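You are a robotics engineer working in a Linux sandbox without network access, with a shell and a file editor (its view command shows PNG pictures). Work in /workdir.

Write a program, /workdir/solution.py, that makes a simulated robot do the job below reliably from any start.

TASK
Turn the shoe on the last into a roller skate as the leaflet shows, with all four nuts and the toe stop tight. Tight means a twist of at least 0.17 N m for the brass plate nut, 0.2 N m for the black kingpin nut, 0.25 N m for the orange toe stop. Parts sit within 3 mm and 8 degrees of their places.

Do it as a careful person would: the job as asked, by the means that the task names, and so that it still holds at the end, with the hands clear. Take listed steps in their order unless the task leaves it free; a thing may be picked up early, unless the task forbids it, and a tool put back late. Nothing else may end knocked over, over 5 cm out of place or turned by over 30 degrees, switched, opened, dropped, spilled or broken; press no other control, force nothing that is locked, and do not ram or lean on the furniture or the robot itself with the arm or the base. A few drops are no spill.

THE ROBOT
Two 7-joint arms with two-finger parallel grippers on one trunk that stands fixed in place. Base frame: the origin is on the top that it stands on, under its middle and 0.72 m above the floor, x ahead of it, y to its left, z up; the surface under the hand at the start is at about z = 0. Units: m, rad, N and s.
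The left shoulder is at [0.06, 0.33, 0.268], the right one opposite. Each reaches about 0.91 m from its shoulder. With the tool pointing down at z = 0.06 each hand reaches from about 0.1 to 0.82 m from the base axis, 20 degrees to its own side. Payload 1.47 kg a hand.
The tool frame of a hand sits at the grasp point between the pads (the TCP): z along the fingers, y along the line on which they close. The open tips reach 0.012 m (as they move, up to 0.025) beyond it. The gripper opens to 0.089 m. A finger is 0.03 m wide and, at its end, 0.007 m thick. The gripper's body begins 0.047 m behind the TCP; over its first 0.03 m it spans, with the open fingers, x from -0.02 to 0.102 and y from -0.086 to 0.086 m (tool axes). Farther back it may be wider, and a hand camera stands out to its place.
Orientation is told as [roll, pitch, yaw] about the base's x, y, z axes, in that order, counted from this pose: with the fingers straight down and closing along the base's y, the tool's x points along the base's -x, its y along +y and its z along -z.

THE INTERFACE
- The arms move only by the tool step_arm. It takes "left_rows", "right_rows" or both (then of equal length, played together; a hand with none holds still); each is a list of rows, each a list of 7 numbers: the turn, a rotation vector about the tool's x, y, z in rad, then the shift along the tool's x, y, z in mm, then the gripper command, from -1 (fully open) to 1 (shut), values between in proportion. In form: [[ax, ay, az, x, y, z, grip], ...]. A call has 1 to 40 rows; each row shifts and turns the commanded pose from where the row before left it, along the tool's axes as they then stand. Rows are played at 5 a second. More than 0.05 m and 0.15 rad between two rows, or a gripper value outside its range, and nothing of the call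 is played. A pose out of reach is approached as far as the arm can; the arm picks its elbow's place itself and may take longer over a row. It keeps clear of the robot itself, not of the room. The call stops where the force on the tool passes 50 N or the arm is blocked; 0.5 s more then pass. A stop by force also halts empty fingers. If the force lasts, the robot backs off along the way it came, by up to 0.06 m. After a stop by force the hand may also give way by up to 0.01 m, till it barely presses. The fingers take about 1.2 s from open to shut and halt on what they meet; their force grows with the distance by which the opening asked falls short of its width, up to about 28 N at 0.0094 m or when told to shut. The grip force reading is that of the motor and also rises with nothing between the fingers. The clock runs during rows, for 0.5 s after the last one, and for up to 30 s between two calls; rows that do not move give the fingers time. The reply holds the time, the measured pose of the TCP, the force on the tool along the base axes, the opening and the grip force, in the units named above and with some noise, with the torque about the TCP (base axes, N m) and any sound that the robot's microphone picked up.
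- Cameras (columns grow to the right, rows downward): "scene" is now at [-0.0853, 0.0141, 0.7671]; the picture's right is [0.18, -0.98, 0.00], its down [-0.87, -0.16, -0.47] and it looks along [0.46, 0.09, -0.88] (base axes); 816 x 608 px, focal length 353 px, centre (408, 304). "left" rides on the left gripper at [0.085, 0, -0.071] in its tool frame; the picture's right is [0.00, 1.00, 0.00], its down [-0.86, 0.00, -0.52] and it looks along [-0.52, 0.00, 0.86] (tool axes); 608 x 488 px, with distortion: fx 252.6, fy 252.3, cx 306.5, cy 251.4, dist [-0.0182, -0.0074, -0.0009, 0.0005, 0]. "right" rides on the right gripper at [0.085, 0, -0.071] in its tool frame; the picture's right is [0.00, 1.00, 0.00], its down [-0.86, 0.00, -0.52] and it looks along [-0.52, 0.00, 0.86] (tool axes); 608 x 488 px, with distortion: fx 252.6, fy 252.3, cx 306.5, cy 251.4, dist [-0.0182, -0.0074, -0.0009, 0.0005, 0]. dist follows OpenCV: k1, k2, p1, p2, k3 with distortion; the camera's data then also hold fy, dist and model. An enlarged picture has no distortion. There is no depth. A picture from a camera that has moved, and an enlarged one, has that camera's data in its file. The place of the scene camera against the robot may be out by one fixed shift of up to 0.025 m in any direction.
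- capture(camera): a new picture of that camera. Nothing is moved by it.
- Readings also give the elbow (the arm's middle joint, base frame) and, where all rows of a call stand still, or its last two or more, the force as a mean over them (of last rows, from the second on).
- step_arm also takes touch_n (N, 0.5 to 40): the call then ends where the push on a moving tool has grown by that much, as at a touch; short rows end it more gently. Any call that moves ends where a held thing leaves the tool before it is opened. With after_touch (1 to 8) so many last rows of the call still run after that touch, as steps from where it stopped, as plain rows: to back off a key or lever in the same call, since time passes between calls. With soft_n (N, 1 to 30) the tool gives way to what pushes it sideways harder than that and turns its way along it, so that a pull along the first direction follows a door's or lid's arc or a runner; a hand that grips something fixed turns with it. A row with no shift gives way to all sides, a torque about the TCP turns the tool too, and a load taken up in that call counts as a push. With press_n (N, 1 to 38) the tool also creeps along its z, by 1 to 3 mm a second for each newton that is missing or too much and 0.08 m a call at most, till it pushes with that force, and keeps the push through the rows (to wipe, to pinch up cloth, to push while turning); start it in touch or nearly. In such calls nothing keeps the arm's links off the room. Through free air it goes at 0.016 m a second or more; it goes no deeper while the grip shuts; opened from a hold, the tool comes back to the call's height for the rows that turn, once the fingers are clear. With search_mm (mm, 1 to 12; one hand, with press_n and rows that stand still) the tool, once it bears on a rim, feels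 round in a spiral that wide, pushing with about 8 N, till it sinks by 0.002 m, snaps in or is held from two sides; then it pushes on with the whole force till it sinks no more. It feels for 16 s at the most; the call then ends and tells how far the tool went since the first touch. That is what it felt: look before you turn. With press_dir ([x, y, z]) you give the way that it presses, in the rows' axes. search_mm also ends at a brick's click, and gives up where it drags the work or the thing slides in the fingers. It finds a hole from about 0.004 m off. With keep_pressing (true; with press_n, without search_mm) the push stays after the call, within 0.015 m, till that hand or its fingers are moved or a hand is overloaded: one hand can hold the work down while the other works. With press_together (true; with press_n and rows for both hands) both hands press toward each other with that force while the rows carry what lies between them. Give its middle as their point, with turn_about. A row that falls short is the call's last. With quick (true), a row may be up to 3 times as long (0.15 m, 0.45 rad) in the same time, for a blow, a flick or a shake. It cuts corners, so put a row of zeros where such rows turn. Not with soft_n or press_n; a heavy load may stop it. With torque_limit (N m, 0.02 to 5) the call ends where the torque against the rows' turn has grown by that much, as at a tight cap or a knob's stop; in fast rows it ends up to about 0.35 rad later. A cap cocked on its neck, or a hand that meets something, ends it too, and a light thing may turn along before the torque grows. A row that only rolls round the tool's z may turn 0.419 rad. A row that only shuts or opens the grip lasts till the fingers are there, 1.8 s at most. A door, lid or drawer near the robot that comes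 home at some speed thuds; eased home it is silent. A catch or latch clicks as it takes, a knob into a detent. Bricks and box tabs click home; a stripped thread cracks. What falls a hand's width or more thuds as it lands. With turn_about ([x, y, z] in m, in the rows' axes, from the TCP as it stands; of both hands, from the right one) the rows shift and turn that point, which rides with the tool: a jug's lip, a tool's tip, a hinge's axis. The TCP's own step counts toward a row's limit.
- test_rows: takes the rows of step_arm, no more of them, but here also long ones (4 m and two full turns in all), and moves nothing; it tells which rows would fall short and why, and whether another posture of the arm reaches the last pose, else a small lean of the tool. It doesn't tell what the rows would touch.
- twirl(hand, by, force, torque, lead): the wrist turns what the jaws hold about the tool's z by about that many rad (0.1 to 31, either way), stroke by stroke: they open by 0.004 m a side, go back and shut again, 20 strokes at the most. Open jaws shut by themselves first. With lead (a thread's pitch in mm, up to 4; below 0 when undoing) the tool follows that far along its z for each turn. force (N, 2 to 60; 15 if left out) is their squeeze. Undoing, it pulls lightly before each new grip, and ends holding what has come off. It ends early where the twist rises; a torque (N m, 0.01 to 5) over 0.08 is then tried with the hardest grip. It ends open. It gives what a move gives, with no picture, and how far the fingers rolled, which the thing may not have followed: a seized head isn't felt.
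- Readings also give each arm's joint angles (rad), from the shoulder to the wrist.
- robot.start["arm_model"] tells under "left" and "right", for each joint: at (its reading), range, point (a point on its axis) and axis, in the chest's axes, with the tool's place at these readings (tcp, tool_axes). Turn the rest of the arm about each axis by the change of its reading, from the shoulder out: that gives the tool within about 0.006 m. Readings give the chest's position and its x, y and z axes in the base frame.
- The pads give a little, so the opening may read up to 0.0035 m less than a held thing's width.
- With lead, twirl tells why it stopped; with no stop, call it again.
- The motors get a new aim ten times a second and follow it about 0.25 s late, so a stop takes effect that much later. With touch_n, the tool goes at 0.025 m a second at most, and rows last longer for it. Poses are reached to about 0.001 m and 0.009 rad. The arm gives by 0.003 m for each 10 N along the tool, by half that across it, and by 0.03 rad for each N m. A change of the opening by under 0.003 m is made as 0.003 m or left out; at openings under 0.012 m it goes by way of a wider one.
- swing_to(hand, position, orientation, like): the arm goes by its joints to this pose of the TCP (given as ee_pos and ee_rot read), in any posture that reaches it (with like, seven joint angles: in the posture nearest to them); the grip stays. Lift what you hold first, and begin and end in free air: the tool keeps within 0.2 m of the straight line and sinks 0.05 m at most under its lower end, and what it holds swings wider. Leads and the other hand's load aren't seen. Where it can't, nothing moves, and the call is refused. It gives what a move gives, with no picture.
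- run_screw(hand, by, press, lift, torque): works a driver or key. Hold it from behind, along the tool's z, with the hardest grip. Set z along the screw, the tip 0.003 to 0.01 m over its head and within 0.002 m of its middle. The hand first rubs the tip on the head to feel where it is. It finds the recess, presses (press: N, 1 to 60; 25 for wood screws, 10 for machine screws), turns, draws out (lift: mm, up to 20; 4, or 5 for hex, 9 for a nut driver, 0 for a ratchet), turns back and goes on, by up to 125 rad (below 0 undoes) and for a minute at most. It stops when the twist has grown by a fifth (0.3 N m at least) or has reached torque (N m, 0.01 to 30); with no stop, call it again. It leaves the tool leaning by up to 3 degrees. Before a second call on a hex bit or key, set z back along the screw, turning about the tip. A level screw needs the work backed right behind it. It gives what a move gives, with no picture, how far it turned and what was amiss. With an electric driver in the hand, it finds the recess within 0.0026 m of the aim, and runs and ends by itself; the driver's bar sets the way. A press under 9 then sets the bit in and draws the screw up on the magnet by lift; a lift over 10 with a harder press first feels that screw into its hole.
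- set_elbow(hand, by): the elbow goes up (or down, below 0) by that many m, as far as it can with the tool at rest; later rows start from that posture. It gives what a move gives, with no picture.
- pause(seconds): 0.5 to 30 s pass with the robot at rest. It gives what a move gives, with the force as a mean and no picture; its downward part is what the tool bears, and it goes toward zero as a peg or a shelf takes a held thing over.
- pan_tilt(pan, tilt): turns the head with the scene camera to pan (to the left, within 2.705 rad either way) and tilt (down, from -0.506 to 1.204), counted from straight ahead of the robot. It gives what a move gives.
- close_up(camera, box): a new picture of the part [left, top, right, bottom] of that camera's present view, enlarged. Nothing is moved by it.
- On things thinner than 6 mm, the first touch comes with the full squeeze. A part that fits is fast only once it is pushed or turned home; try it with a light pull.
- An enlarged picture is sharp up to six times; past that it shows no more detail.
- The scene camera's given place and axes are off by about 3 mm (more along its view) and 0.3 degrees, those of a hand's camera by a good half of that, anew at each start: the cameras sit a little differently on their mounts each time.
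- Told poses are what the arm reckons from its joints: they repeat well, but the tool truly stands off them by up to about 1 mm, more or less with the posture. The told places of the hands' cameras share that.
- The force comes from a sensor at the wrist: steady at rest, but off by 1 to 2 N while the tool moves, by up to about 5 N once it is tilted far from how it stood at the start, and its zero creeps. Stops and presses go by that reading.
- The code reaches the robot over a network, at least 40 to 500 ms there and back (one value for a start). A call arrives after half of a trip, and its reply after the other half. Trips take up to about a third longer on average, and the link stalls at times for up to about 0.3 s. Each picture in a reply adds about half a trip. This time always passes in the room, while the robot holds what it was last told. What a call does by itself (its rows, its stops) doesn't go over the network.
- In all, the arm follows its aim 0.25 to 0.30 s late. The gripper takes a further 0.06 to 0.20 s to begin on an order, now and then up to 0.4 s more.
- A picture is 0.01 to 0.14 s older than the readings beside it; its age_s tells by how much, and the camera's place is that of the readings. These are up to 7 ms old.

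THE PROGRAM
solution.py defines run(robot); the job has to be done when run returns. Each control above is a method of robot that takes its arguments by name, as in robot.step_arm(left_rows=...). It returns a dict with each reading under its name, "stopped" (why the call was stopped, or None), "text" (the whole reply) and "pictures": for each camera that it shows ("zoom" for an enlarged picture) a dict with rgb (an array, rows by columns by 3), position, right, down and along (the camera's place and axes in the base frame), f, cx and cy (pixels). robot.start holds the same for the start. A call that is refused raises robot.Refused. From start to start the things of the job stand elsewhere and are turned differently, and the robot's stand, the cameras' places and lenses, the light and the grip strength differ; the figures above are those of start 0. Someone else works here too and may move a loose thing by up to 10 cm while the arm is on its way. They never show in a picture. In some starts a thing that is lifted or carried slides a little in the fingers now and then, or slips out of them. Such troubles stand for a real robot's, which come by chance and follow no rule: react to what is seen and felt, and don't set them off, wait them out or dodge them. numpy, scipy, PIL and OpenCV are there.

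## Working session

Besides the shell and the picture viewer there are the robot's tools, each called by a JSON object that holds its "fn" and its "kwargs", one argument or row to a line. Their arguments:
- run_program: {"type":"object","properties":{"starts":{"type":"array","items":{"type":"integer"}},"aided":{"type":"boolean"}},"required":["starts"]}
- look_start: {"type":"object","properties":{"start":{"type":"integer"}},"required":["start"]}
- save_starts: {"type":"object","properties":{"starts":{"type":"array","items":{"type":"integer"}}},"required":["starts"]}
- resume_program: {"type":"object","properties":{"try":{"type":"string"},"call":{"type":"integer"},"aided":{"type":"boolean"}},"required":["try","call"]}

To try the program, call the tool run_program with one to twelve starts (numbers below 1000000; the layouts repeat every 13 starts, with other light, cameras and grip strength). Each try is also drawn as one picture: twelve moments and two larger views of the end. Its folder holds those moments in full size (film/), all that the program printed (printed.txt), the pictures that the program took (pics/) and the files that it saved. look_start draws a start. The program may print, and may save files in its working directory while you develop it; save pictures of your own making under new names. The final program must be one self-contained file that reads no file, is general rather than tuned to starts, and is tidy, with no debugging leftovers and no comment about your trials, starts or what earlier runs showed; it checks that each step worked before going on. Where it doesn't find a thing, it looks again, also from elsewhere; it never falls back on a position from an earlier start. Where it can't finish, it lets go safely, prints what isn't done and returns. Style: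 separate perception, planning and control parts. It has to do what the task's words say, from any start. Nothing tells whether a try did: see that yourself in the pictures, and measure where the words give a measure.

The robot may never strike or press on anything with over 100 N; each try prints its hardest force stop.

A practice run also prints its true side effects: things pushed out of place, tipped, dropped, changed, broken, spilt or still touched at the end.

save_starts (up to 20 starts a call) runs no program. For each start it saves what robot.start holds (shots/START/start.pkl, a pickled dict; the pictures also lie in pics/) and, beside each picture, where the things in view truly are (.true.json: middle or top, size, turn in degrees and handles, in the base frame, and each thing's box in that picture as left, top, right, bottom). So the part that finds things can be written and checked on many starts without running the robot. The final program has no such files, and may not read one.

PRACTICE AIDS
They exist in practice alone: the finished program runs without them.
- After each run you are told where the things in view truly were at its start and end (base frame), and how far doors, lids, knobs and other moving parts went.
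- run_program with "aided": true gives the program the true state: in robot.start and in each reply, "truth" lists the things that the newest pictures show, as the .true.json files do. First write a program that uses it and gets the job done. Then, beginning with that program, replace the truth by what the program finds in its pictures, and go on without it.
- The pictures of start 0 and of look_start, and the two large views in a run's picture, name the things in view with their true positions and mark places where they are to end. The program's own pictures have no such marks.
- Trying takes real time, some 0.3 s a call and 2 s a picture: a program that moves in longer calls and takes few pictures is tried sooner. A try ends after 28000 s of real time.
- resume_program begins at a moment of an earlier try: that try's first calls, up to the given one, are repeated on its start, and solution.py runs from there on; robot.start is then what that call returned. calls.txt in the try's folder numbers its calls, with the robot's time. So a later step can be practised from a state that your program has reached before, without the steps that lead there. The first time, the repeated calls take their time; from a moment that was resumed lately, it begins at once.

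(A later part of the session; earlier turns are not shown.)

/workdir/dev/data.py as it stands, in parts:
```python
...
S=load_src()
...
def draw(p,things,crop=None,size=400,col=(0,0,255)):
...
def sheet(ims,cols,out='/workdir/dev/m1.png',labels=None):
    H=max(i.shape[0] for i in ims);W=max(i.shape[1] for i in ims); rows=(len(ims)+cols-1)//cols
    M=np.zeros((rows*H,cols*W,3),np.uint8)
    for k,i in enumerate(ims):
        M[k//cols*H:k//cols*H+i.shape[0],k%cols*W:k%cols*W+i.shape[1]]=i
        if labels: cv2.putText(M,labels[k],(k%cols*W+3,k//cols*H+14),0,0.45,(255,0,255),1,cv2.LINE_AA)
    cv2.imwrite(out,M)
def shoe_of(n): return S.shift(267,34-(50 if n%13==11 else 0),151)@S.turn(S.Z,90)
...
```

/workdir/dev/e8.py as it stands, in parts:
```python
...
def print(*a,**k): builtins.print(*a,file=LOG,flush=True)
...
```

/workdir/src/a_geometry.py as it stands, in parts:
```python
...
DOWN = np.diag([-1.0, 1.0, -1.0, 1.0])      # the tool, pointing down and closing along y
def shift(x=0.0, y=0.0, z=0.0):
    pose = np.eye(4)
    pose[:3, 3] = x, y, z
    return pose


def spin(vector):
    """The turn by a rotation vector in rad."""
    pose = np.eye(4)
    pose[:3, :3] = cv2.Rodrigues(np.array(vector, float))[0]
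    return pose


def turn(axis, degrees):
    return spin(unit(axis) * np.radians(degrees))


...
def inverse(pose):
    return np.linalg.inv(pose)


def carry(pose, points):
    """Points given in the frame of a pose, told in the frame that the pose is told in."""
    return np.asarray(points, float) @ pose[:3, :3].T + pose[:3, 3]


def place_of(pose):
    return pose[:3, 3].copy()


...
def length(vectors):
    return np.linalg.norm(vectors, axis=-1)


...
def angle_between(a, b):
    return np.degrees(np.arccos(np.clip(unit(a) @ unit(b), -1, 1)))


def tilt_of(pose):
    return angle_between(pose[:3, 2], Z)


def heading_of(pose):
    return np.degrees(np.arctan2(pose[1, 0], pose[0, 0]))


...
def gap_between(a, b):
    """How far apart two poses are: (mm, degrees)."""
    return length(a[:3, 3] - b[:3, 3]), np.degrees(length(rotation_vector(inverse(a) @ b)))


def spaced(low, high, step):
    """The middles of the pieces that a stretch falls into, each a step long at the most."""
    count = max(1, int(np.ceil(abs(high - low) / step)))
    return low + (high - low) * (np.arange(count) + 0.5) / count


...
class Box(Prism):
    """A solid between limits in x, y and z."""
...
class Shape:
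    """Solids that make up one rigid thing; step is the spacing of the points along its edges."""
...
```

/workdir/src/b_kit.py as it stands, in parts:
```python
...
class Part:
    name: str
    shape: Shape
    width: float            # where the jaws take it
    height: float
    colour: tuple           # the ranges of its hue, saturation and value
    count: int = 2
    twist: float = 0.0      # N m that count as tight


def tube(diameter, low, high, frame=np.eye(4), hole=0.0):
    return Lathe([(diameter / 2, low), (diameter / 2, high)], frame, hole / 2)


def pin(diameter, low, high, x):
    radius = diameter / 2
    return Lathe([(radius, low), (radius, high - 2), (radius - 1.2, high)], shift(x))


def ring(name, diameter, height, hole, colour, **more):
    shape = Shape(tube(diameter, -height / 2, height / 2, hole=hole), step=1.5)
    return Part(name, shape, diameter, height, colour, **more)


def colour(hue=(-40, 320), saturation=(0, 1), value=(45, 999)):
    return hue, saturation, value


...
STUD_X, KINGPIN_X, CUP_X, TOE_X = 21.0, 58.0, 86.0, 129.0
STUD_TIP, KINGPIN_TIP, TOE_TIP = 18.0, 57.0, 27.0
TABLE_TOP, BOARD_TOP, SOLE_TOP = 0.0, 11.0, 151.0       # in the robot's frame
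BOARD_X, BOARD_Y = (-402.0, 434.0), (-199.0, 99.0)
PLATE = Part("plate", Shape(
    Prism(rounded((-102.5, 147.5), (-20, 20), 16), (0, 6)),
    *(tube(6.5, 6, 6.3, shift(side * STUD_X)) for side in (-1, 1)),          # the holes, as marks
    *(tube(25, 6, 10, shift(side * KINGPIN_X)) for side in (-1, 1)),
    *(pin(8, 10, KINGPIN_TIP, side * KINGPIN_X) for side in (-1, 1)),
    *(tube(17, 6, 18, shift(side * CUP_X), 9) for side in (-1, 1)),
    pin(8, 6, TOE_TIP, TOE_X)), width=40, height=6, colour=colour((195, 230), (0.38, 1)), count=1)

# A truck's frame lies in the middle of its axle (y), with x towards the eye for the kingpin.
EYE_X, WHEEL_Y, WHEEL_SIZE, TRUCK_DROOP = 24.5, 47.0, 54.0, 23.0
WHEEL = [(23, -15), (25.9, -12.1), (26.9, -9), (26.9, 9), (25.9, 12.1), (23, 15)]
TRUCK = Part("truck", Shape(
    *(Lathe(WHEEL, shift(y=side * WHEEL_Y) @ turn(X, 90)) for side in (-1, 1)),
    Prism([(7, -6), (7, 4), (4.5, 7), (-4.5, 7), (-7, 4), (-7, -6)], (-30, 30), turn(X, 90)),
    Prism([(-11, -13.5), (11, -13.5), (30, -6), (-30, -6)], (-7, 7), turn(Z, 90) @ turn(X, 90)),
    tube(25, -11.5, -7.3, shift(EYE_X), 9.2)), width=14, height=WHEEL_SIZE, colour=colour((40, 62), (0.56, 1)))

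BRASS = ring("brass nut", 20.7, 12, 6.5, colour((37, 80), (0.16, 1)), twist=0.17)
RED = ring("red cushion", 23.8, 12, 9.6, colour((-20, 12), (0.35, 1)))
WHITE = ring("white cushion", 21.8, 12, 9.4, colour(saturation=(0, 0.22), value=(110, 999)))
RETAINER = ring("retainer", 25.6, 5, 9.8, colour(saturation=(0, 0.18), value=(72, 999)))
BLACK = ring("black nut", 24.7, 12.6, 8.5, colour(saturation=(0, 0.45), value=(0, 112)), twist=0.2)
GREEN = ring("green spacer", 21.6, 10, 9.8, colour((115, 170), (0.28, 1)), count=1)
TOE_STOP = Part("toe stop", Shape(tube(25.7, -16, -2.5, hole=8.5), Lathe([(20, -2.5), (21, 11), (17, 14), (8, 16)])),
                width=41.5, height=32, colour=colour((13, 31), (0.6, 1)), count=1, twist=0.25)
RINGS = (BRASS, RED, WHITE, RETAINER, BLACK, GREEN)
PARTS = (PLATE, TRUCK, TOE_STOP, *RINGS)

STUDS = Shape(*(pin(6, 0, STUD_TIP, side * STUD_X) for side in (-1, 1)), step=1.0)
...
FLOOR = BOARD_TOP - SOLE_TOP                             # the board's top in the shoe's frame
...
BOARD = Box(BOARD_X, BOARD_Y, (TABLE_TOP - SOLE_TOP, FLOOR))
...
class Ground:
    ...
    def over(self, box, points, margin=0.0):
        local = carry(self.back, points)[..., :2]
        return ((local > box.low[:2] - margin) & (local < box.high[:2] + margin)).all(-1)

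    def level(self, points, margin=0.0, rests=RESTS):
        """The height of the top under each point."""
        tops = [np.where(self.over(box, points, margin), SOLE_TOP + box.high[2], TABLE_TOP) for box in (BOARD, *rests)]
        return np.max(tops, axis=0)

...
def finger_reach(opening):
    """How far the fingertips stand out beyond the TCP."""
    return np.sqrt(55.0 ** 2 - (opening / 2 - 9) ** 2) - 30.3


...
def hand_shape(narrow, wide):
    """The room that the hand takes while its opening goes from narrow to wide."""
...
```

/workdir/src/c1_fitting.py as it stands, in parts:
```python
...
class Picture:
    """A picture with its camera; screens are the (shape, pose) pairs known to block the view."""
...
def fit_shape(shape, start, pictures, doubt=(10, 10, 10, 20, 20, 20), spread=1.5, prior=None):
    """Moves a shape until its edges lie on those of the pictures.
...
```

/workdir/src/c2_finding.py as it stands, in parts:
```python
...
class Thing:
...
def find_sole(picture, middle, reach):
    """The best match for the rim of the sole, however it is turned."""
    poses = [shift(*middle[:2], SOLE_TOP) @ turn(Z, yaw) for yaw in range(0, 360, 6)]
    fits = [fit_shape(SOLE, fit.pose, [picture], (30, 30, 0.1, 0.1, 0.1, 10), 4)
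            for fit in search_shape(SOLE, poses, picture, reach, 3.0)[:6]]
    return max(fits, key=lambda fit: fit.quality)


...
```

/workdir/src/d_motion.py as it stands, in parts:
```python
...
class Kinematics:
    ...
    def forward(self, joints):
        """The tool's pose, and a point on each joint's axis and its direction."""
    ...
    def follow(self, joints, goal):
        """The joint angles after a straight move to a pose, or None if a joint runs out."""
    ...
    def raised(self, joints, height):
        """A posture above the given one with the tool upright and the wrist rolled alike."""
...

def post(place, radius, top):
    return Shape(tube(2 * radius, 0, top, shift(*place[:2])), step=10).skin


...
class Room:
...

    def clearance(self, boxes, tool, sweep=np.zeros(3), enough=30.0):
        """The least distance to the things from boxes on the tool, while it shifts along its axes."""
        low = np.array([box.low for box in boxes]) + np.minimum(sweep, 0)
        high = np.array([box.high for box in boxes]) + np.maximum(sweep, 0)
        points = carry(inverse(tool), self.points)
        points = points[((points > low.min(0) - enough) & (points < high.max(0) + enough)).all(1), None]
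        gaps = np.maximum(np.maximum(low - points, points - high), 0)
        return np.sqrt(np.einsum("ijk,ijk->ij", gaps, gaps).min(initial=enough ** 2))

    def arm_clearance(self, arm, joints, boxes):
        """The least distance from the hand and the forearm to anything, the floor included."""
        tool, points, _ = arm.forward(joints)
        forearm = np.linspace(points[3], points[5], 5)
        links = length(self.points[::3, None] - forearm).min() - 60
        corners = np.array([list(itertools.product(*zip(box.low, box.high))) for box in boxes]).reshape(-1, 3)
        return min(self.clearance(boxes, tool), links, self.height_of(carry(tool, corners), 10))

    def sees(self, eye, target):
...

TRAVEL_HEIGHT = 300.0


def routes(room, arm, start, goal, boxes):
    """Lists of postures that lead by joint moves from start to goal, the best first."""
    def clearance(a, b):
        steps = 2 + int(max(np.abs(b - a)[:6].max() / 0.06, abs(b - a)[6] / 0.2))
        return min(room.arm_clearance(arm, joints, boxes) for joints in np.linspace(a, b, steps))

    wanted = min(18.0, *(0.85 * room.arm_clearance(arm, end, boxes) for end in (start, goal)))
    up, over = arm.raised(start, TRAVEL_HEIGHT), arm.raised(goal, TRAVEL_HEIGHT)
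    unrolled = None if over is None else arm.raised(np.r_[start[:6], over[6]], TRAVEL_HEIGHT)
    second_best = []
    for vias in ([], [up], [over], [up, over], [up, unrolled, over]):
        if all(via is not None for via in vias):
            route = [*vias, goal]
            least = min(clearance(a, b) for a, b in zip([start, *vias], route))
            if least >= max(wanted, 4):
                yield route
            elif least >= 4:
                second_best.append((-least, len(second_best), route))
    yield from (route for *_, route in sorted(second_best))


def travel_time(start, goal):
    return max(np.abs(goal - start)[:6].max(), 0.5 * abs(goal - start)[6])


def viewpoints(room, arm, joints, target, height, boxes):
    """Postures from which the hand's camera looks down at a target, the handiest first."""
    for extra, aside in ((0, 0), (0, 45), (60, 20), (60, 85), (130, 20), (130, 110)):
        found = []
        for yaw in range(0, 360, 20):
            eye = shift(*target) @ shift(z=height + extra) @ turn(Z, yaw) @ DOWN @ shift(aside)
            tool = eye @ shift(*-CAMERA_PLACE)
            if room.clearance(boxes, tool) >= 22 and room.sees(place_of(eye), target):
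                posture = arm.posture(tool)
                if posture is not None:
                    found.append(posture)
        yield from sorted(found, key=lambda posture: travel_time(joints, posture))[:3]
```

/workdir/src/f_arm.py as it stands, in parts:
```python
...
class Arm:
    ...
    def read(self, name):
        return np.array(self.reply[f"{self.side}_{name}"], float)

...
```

```bash
cd /workdir; python3 - <<'E'
import re
p='src/b_kit.py'; s=open(p).read()
s=s.replace('''    colour: tuple           # the ranges of its hue, saturation and value
    count: int = 2
    twist: float = 0.0      # N m that count as tight
''','''    colour: tuple           # the ranges of its hue, saturation and value
    bite: float             # how far the fingertips reach past the place where it is taken
    count: int = 2
    twist: float = 0.0      # N m that count as tight

    @property
    def size(self):
        return length(self.shape.skin).max()
''')
s=s.replace('''def ring(name, diameter, height, hole, colour, **more):
    shape = Shape(tube(diameter, -height / 2, height / 2, hole=hole), step=1.5)
    return Part(name, shape, diameter, height, colour, **more)
''','''def ring(name, diameter, height, hole, colour, bite, **more):
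    shape = Shape(tube(diameter, -height / 2, height / 2, hole=hole), step=1.5)
    return Part(name, shape, diameter, colour, bite, **more)
''')
s=s.replace("    width: float            # where the jaws take it\n    height: float\n","    width: float            # where the jaws take it\n")
s=s.replace("width=40, height=6, colour=colour((195, 230), (0.38, 1)), count=1)","width=40, colour=colour((195, 230), (0.38, 1)), bite=2, count=1)")
s=s.replace("EYE_X, WHEEL_Y, WHEEL_SIZE, TRUCK_DROOP = 24.5, 47.0, 54.0, 23.0","EYE_X, WHEEL_Y, TRUCK_DROOP = 24.5, 47.0, 23.0")
s=s.replace("width=14, height=WHEEL_SIZE, colour=colour((40, 62), (0.56, 1)))","width=14, colour=colour((40, 62), (0.56, 1)), bite=2.5)")
s=s.replace("(0.16, 1)), twist=0.17)","(0.16, 1)), 3.5, twist=0.17)")
s=s.replace("colour((-20, 12), (0.35, 1)))","colour((-20, 12), (0.35, 1)), 3)")
s=s.replace("value=(110, 999)))","value=(110, 999)), 3)")
s=s.replace("value=(72, 999)))","value=(72, 999)), 1.7)")
s=s.replace("value=(0, 112)), twist=0.2)","value=(0, 112)), 3.3, twist=0.2)")
s=s.replace("(0.28, 1)), count=1)","(0.28, 1)), 2.5, count=1)")
s=s.replace("width=41.5, height=32, colour=colour((13, 31), (0.6, 1)), count=1, twist=0.25)","width=41.5, colour=colour((13, 31), (0.6, 1)), bite=5, count=1, twist=0.25)")
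s=s.replace('''PARTS = (PLATE, TRUCK, TOE_STOP, *RINGS)
''','''LARGE = (PLATE, TRUCK, TOE_STOP)
ROUND = (TOE_STOP, *RINGS)
THREAD, PITCH = 6.0, 1.0                                 # the way that a nut is screwed, and per turn


@dataclass(frozen=True, eq=False)
class Seat:
    name: str
    part: Part
    pose: np.ndarray        # in the plate's frame
    entry: float            # how far above the seat the part meets the tip of its pin
    tips: float = 0.0       # the height of the fingertips that screw it down

    @property
    def landing(self):
        """How far above the seat the part comes to rest when it is put on its pin."""
        return THREAD if self.part.twist else 0.0


def both_ends(part, x, z, *more):
    return [Seat(f"{part.name} at the {end}", part, turn(Z, yaw) @ shift(-x, 0, z), *more)
            for end, yaw in (("heel", 0), ("toe", 180))]


LEAFLET = [Seat("plate", PLATE, np.eye(4), STUD_TIP),
           *both_ends(BRASS, STUD_X, 11.8, 12, 12.8),
           *both_ends(RED, KINGPIN_X, 17, 46),
           *both_ends(TRUCK, KINGPIN_X + EYE_X, 34.5, 34),
           *both_ends(WHITE, KINGPIN_X, 33.8, 29),
           *both_ends(RETAINER, KINGPIN_X, 42.7, 17),
           *both_ends(BLACK, KINGPIN_X, 51.7, 11.5, 49),
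           Seat("green spacer", GREEN, shift(TOE_X, 0, 10.8), 21),
           Seat("toe stop", TOE_STOP, shift(TOE_X, 0, 31.5), 11.5, 38)]
''')
open(p,'w').write(s)
E
grep -n "height\|PARTS\|WHEEL_SIZE" src/b_kit.py src/c*.py | head -20
cat > dev/t_sole.py <<'E'
from data import *
np.set_printoptions(precision=1,suppress=True,linewidth=170)
ims=[];lab=[]
for n in [0,1,2,5,7,9,11,12,1000,1001]:
    st=pickle.load(open(f'/workdir/shots/{n}/start.pkl','rb')); T=shoe_of(n)
    for cam in ('scene','left','right'):
        p=S.Picture(st['pictures'][cam]); t=time.time()
        f=S.find_sole(p,np.array([300,0,0.]),200)
        g=S.fit_shape(S.SOLE,f.pose@S.shift(28)@S.turn(S.Z,180),[p],(30,30,.1,.1,.1,10),4)
        print(n,cam,S.place_of(f.pose)-S.place_of(T),round(S.heading_of(f.pose),1),round(f.quality,2),'flip',round(g.quality,2),round(time.time()-t,1))
        if n in (0,11): ims.append(draw(p,[(S.SOLE,f.pose)],1.6,400))
sheet(ims,3)
E
cd dev; python3 t_sole.py
```

```text
src/b_kit.py:31:def ring(name, diameter, height, hole, colour, bite, **more):
src/b_kit.py:32:    shape = Shape(tube(diameter, -height / 2, height / 2, hole=hole), step=1.5)
src/b_kit.py:92:    tips: float = 0.0       # the height of the fingertips that screw it down
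src/b_kit.py:126:STANDS = Shape(*RESTS, *(tube(diameter, FLOOR, FLOOR + height, shift(*peg))
src/b_kit.py:127:                         for peg in PEGS for diameter, height in ((16, 14.5), (7.5, 26))))
src/b_kit.py:143:        """The height of the top under each point."""
src/c1_fitting.py:67:    def onto_level(self, points, height):
src/c1_fitting.py:70:        return self.eye + offsets * (height - self.eye[2]) / offsets[..., 2:]
0 scene [11.  13.8  0. ] 89.7 0.73 flip 0.52 0.2
0 left [4.1 2.5 0. ] 89.8 0.7 flip 0.41 0.2
0 right [ 0.8 -5.7  0. ] 89.7 0.65 flip 0.39 0.2
1 scene [-8.1 11.2  0. ] 88.9 0.74 flip 0.53 0.2
1 left [ 2.4  2.6 -0. ] 90.6 0.66 flip 0.34 0.2
1 right [ 2.1  3.  -0. ] 90.8 0.74 flip 0.42 0.2
2 scene [21.5  2.3  0. ] 92.4 0.68 flip 0.44 0.2
2 left [-0.6  4.5  0. ] 89.2 0.71 flip 0.33 0.2
2 right [153.6  13.8   0. ] 89.6 0.29 flip 0.22 0.2
5 scene [ 12.3 -17.1   0. ] 92.6 0.68 flip 0.44 0.2
5 left [2.5 4.1 0. ] 89.2 0.69 flip 0.34 0.2
5 right [ 3.4 -2.7 -0. ] 90.5 0.67 flip 0.41 0.2
7 scene [-3.3 14.3  0. ] 90.0 0.74 flip 0.41 0.2
7 left [-0.5  5.5  0. ] 89.9 0.73 flip 0.29 0.2
7 right [-2.2 -1.5 -0. ] 88.6 0.68 flip 0.39 0.2
9 scene [-11.1  -0.4   0. ] 89.3 0.69 flip 0.51 0.2
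9 left [-0.2  3.7  0. ] 90.3 0.7 flip 0.4 0.2
9 right [-2.2 -1.2 -0. ] 91.4 0.71 flip 0.45 0.2
11 scene [-0.1 -8.3  0. ] 92.6 0.7 flip 0.51 0.2
11 left [-0.4  8.1  0. ] 89.6 0.62 flip 0.35 0.2
11 right [ 0.6 -2.4 -0. ] 88.5 0.65 flip 0.44 0.2
12 scene [5.1 5.  0. ] 89.9 0.7 flip 0.53 0.2
12 left [1.4 3.7 0. ] 89.2 0.67 flip 0.3 0.2
12 right [ 1.9  1.4 -0. ] 90.7 0.65 flip 0.41 0.2
1000 scene [-11.   -5.2   0. ] 89.4 0.71 flip 0.55 0.2
1000 left [-4.5  2.7 -0. ] 91.0 0.69 flip 0.39 0.2
1000 right [ 0.7 -0.1  0. ] 90.0 0.7 flip 0.43 0.2
1001 scene [-7.7 -8.3 -0. ] 92.5 0.72 flip 0.51 0.2
1001 left [1.6 4.2 0. ] 90.2 0.7 flip 0.45 0.2
1001 right [-3.2 -5.1  0. ] 88.9 0.66 flip 0.44 0.2
```

```bash
cd /workdir; python3 - <<'E'
p='src/d_motion.py'; s=open(p).read()
a=s.index('def post(place'); b=s.index('    def clearance(self, boxes')
s=s[:a]+'''def hand_boxes(opening, load=None):
    """The boxes, in the tool's frame, around the hand and what it holds."""
    boxes = hand_shape(round(opening), round(opening)).solids
    return boxes if load is None else (*boxes, Box(*zip(load.points.min(0), load.points.max(0))))


class Room:
    """Everything that one arm must keep clear of, as points, and the ground."""

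    def __init__(self, arm, ground, solids):
        self.arm, self.ground = arm, ground
        self.points = np.concatenate([carry(pose, shape.skin) for shape, pose in solids])
        self.foreign = self.points[length((self.points - arm.shoulder)[:, :2]) > 90][::3]

    def height_of(self, points, margin=1.0):
        """How far the lowest of some points is above the board or the table."""
        points = points[points[:, 2] < points[:, 2].min() + BOARD_TOP]
        return (points[:, 2] - self.ground.level(points, margin, ())).min()

'''+s[b:]
s=s.replace('''    def arm_clearance(self, arm, joints, boxes):
        """The least distance from the hand and the forearm to anything, the floor included."""
        tool, points, _ = arm.forward(joints)
        forearm = np.linspace(points[3], points[5], 5)
        links = length(self.points[::3, None] - forearm).min() - 60
        corners = np.array([list(itertools.product(*zip(box.low, box.high))) for box in boxes]).reshape(-1, 3)
        return min(self.clearance(boxes, tool), links, self.height_of(carry(tool, corners), 10))
''','''    def arm_clearance(self, joints, boxes):
        """The least distance from the hand and the forearm to anything, the ground included."""
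        tool = self.arm.forward(joints)[0]
        corners = np.array([list(itertools.product(*zip(box.low, box.high))) for box in boxes]).reshape(-1, 3)
        return min(self.clearance(boxes, tool), self.link_clearance(joints), self.height_of(carry(tool, corners), 10))

    def link_clearance(self, joints):
        elbow, wrist = self.arm.forward(joints)[1][[3, 5]]
        return length(self.foreign[:, None] - np.linspace(elbow, wrist, 5)).min() - 60

    def reach(self, *poses):
        """The posture at the first of some poses, if the tool can go on straight through the others."""
        postures = [self.arm.posture(poses[0])]
        for pose in poses[1:]:
            postures.append(None if postures[-1] is None else self.arm.follow(postures[-1], pose))
        if postures[-1] is not None and min(map(self.link_clearance, postures)) > 10:
            return postures[0]
        return None
''')
s=s.replace('def routes(room, arm, start, goal, boxes):','def routes(room, start, goal, boxes):')
s=s.replace('room.arm_clearance(arm, joints, boxes)','room.arm_clearance(joints, boxes)').replace('room.arm_clearance(arm, end, boxes)','room.arm_clearance(end, boxes)')
s=s.replace('''    up, over = arm.raised(start, TRAVEL_HEIGHT), arm.raised(goal, TRAVEL_HEIGHT)
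    unrolled = None if over is None else arm.raised(np.r_[start[:6], over[6]], TRAVEL_HEIGHT)
''','''    up, over = room.arm.raised(start, TRAVEL_HEIGHT), room.arm.raised(goal, TRAVEL_HEIGHT)
    unrolled = None if over is None else room.arm.raised(np.r_[start[:6], over[6]], TRAVEL_HEIGHT)
''')
s=s.replace('def viewpoints(room, arm, joints, target, height, boxes):','def viewpoints(room, joints, target, height, boxes):')
s=s.replace('((0, 0), (0, 45), (60, 20), (60, 85), (130, 20), (130, 110))','((0, 0.25), (0, 0), (60, 0.1), (60, 0.4), (130, 0.1), (130, 0.45))')
s=s.replace('@ DOWN @ shift(aside)\n','@ DOWN @ shift(aside * (height + extra))\n')
s=s.replace('posture = arm.posture(tool)','posture = room.reach(tool)')
s=s.replace('TRAVEL_HEIGHT = 300.0','TRAVEL_HEIGHT = 320.0')
s+='''

def parking(arm):
    """A posture that leaves the table to the other arm."""
    bearing = 55 * np.sign(arm.shoulder[1])
    return arm.posture(shift(*arm.shoulder[:2], TRAVEL_HEIGHT) @ turn(Z, bearing) @ shift(300) @ turn(Z, 180) @ DOWN)
'''
open(p,'w').write(s)
E
cat > src/e_grasping.py <<'E'


# =================================================================================================
# Planning: how to take a part, how to bring it to its seat and where to put it down
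# =================================================================================================

STEEPEST = 62.0         # the tool's tilt
HOVER = 75.0            # the gap between a carried part and the sole
RELEASE = 6.0           # how much wider the jaws go to leave a part


@dataclass
class Grasp:
    tool: np.ndarray        # where the jaws shut
    load: Thing             # the part in the tool's frame, once they are shut
    opening: float
    cost: float
    ready: np.ndarray = None        # the posture from which the hand goes straight in

    @property
    def before(self):
        return self.tool @ shift(z=-85 if self.load.part in RINGS else -100)

    @property
    def after(self):
        return shift(z=60) @ self.tool


def squared(thing):
    """The pose of a round part, turned about its axis till its y axis lies level."""
    axis = thing.pose[:3, 2] * (np.sign(thing.pose[2, 2]) if thing.part in RINGS else 1)
    heading = np.arctan2(axis[1], axis[0]) if length(axis[:2]) > 1e-3 else 0.0
    return shift(*thing.place) @ spin(heading * Z) @ turn(Y, angle_between(axis, Z))


def holds(part):
    """The ways to hold a part, as (cost, the tool's pose in the part's frame)."""
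    def tool(aside=0.0, short=0.0):
        return DOWN @ shift(-aside, 0, part.bite - short - finger_reach(part.width))

    if part is PLATE:
        return [(0.0, shift(14, 0, 3) @ turn(Z, yaw) @ tool()) for yaw in (0, 180)]
    if part is TRUCK:
        return [(0.0, shift(y=side * 14) @ turn(Z, yaw) @ tool()) for side in (-1, 1) for yaw in (-90, 90)]
    waist, most = (8, 165) if part is TOE_STOP else (0, 90)
    return [(abs(lean) / 10 + extra + short / 2, shift(z=waist) @ turn(Y, lean) @ tool(aside, short))
            for lean in (*range(-most, most + 1, 15), -8, 8)
            for aside, extra in ((3, 0), (-4, 0.6), (10, 1.2), (-10, 1.2))
            for short in ((0,) if lean == 0 else (0, -3, 2))]


def grasp_poses(thing, hold):
    """The tool poses, with an extra cost, from which shutting the jaws gives a hold."""
    if thing.part is PLATE:
        return [(0.0, thing.pose @ hold)]
    if thing.part is TRUCK:         # the jaws turn the hanger square with them
        return [(abs(roll) / 5, thing.pose @ turn(Y, roll) @ hold) for roll in (0, -8, -16, -24)]
    pose = squared(thing)
    tools = [pose @ turn(Z, yaw) @ hold for yaw in range(0, 360, 15)]
    return [(abs(tool[2, 1]) * 6, tool) for tool in tools]


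def seatings(room, seat, place, load, joints):
    """The (tool pose, posture above it) pairs that bring a load to rest on its pin, the best first."""
    if tilt_of(inverse(load.pose) @ DOWN) > 20:
        return
    boxes = hand_shape(round(load.part.width), round(load.part.width + RELEASE)).solids
    now, ranked = room.arm.forward(joints)[0], []
    for yaw in range(0, 360, 15) if load.part in ROUND else [0]:
        tool = shift(z=seat.landing) @ place @ turn(Z, yaw) @ inverse(load.pose)
        gap = min(room.clearance(boxes, shift(z=z) @ tool, enough=4) for z in (0, 15))
        if gap > 0.8 or load.part not in ROUND:
            ranked.append((gap_between(now, tool)[1] / 200 - gap, yaw, tool))
    for *_, tool in sorted(ranked):
        posture = room.reach(hover_over(tool, load), tool)
        if posture is not None:
            yield tool, posture


def hover_over(tool, load):
    return shift(z=SOLE_TOP + HOVER - carry(tool, load.points)[:, 2].min()) @ tool


def lettings(load):
    """The (cost, turn, height) at which a load can be let go over level ground, so that it comes to
    lie well; the best first."""
    part = load.part
    tilts = {PLATE: [0], TRUCK: [TRUCK_DROOP, 10, 0], TOE_STOP: [0, 9, -9, 90, -90, 80, -80, 100, -100]}.get(
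        part, [0, 11, -11, 22, -22, 32, -32])
    hand = hand_shape(round(part.width), round(part.width + 2 * RELEASE))
    found = []
    for tilt in tilts:
        lying = turn(Y, tilt)
        tool = lying @ inverse(load.pose)
        if tilt_of(tool @ DOWN) <= STEEPEST:
            bottom, tips = carry(lying, part.shape.skin)[:, 2].min(), carry(tool, hand.skin)[:, 2].min() - 0.7
            if tips > bottom - 2.5:
                cost = abs(tilt) / 12 + max(bottom - tips, 0) + tilt_of(tool @ DOWN) / 25
                found.append((cost, lying, -min(bottom, tips)))
    return sorted(found, key=lambda letting: letting[0])


def put_downs(room, load, near):
    """The (tool pose, posture above it) pairs that lay a load on a free spot of the board."""
    part, ground = load.part, room.ground
    spots = carry(ground.shoe, [(x, y, FLOOR) for x in spaced(*BOARD_X, 30) for y in spaced(*BOARD_Y, 30)])
    spots = spots[ground.over(BOARD, spots, -min(part.size, 50) - 22)]
    spots = [spot for spot in spots if length((room.points - spot)[:, :2]).min() > min(part.size, 45) + 22]
    spots.sort(key=lambda spot: length(spot - near) + 2 * abs(length((spot - room.arm.shoulder)[:2]) - 400))
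    boxes = hand_boxes(part.width + 2 * RELEASE, load)
    for _, lying, height in lettings(load):
        for spot in spots[:25]:
            for yaw in range(0, 360, 30):
                tool = shift(*spot) @ shift(z=height) @ turn(Z, yaw) @ lying @ inverse(load.pose)
                if room.clearance(boxes, tool, -50 * Z) > 14:
                    posture = room.reach(shift(z=60) @ tool, tool, tool @ shift(z=-50))
                    if posture is not None:
                        yield tool, posture


def best_grasp(room, thing, seat, place, joints, banned=()):
    """The handiest way for one arm to take a thing for its seat, or None.

    A grasp from which the thing has to be put down and taken anew costs more.
    """
    part, candidates = thing.part, []
    for cost, hold in holds(part):
        load = Thing(part, inverse(hold))
        candidates += [Grasp(tool, load, part.width + play, cost + extra + tilt_of(tool @ DOWN) / 30 + tight)
                       for extra, tool in grasp_poses(thing, hold) if tilt_of(tool @ DOWN) <= STEEPEST
                       for play, tight in (((16, 0), (9, 1)) if part is TRUCK else ((11, 0), (6, 1.5)))]

    @lru_cache(maxsize=None)
    def sequel(load):
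        if next(seatings(room, seat, place, load, joints), None):
            return 0.0
        return min([5 + cost for cost, *_ in lettings(load)], default=np.inf)

    best = None
    for grasp in sorted(candidates, key=lambda grasp: grasp.cost):
        limit = np.inf if best is None else best.cost
        if grasp.cost >= limit:
            break
        if grasp.cost + sequel(grasp.load) >= limit or any(sum(gap_between(grasp.tool, tool)) < 10 for tool in banned):
            continue
        hand = hand_shape(round(part.width), round(grasp.opening))
        gap = room.clearance(hand.solids, grasp.tool, -60 * Z, enough=8)
        height = room.height_of(carry(grasp.tool, hand.skin)) if gap > 2 else 0
        grasp.cost += sequel(grasp.load) + (8 - gap) / 3 + max(2 - height, 0)
        if height > 0.6 and grasp.cost < limit:
            grasp.ready = room.reach(grasp.before, grasp.tool, grasp.after)
            if grasp.ready is not None:
                grasp.cost += 0.3 * travel_time(joints, grasp.ready)
                best = grasp if grasp.cost < limit else best
    return best
E
```

```text
(no output)
```

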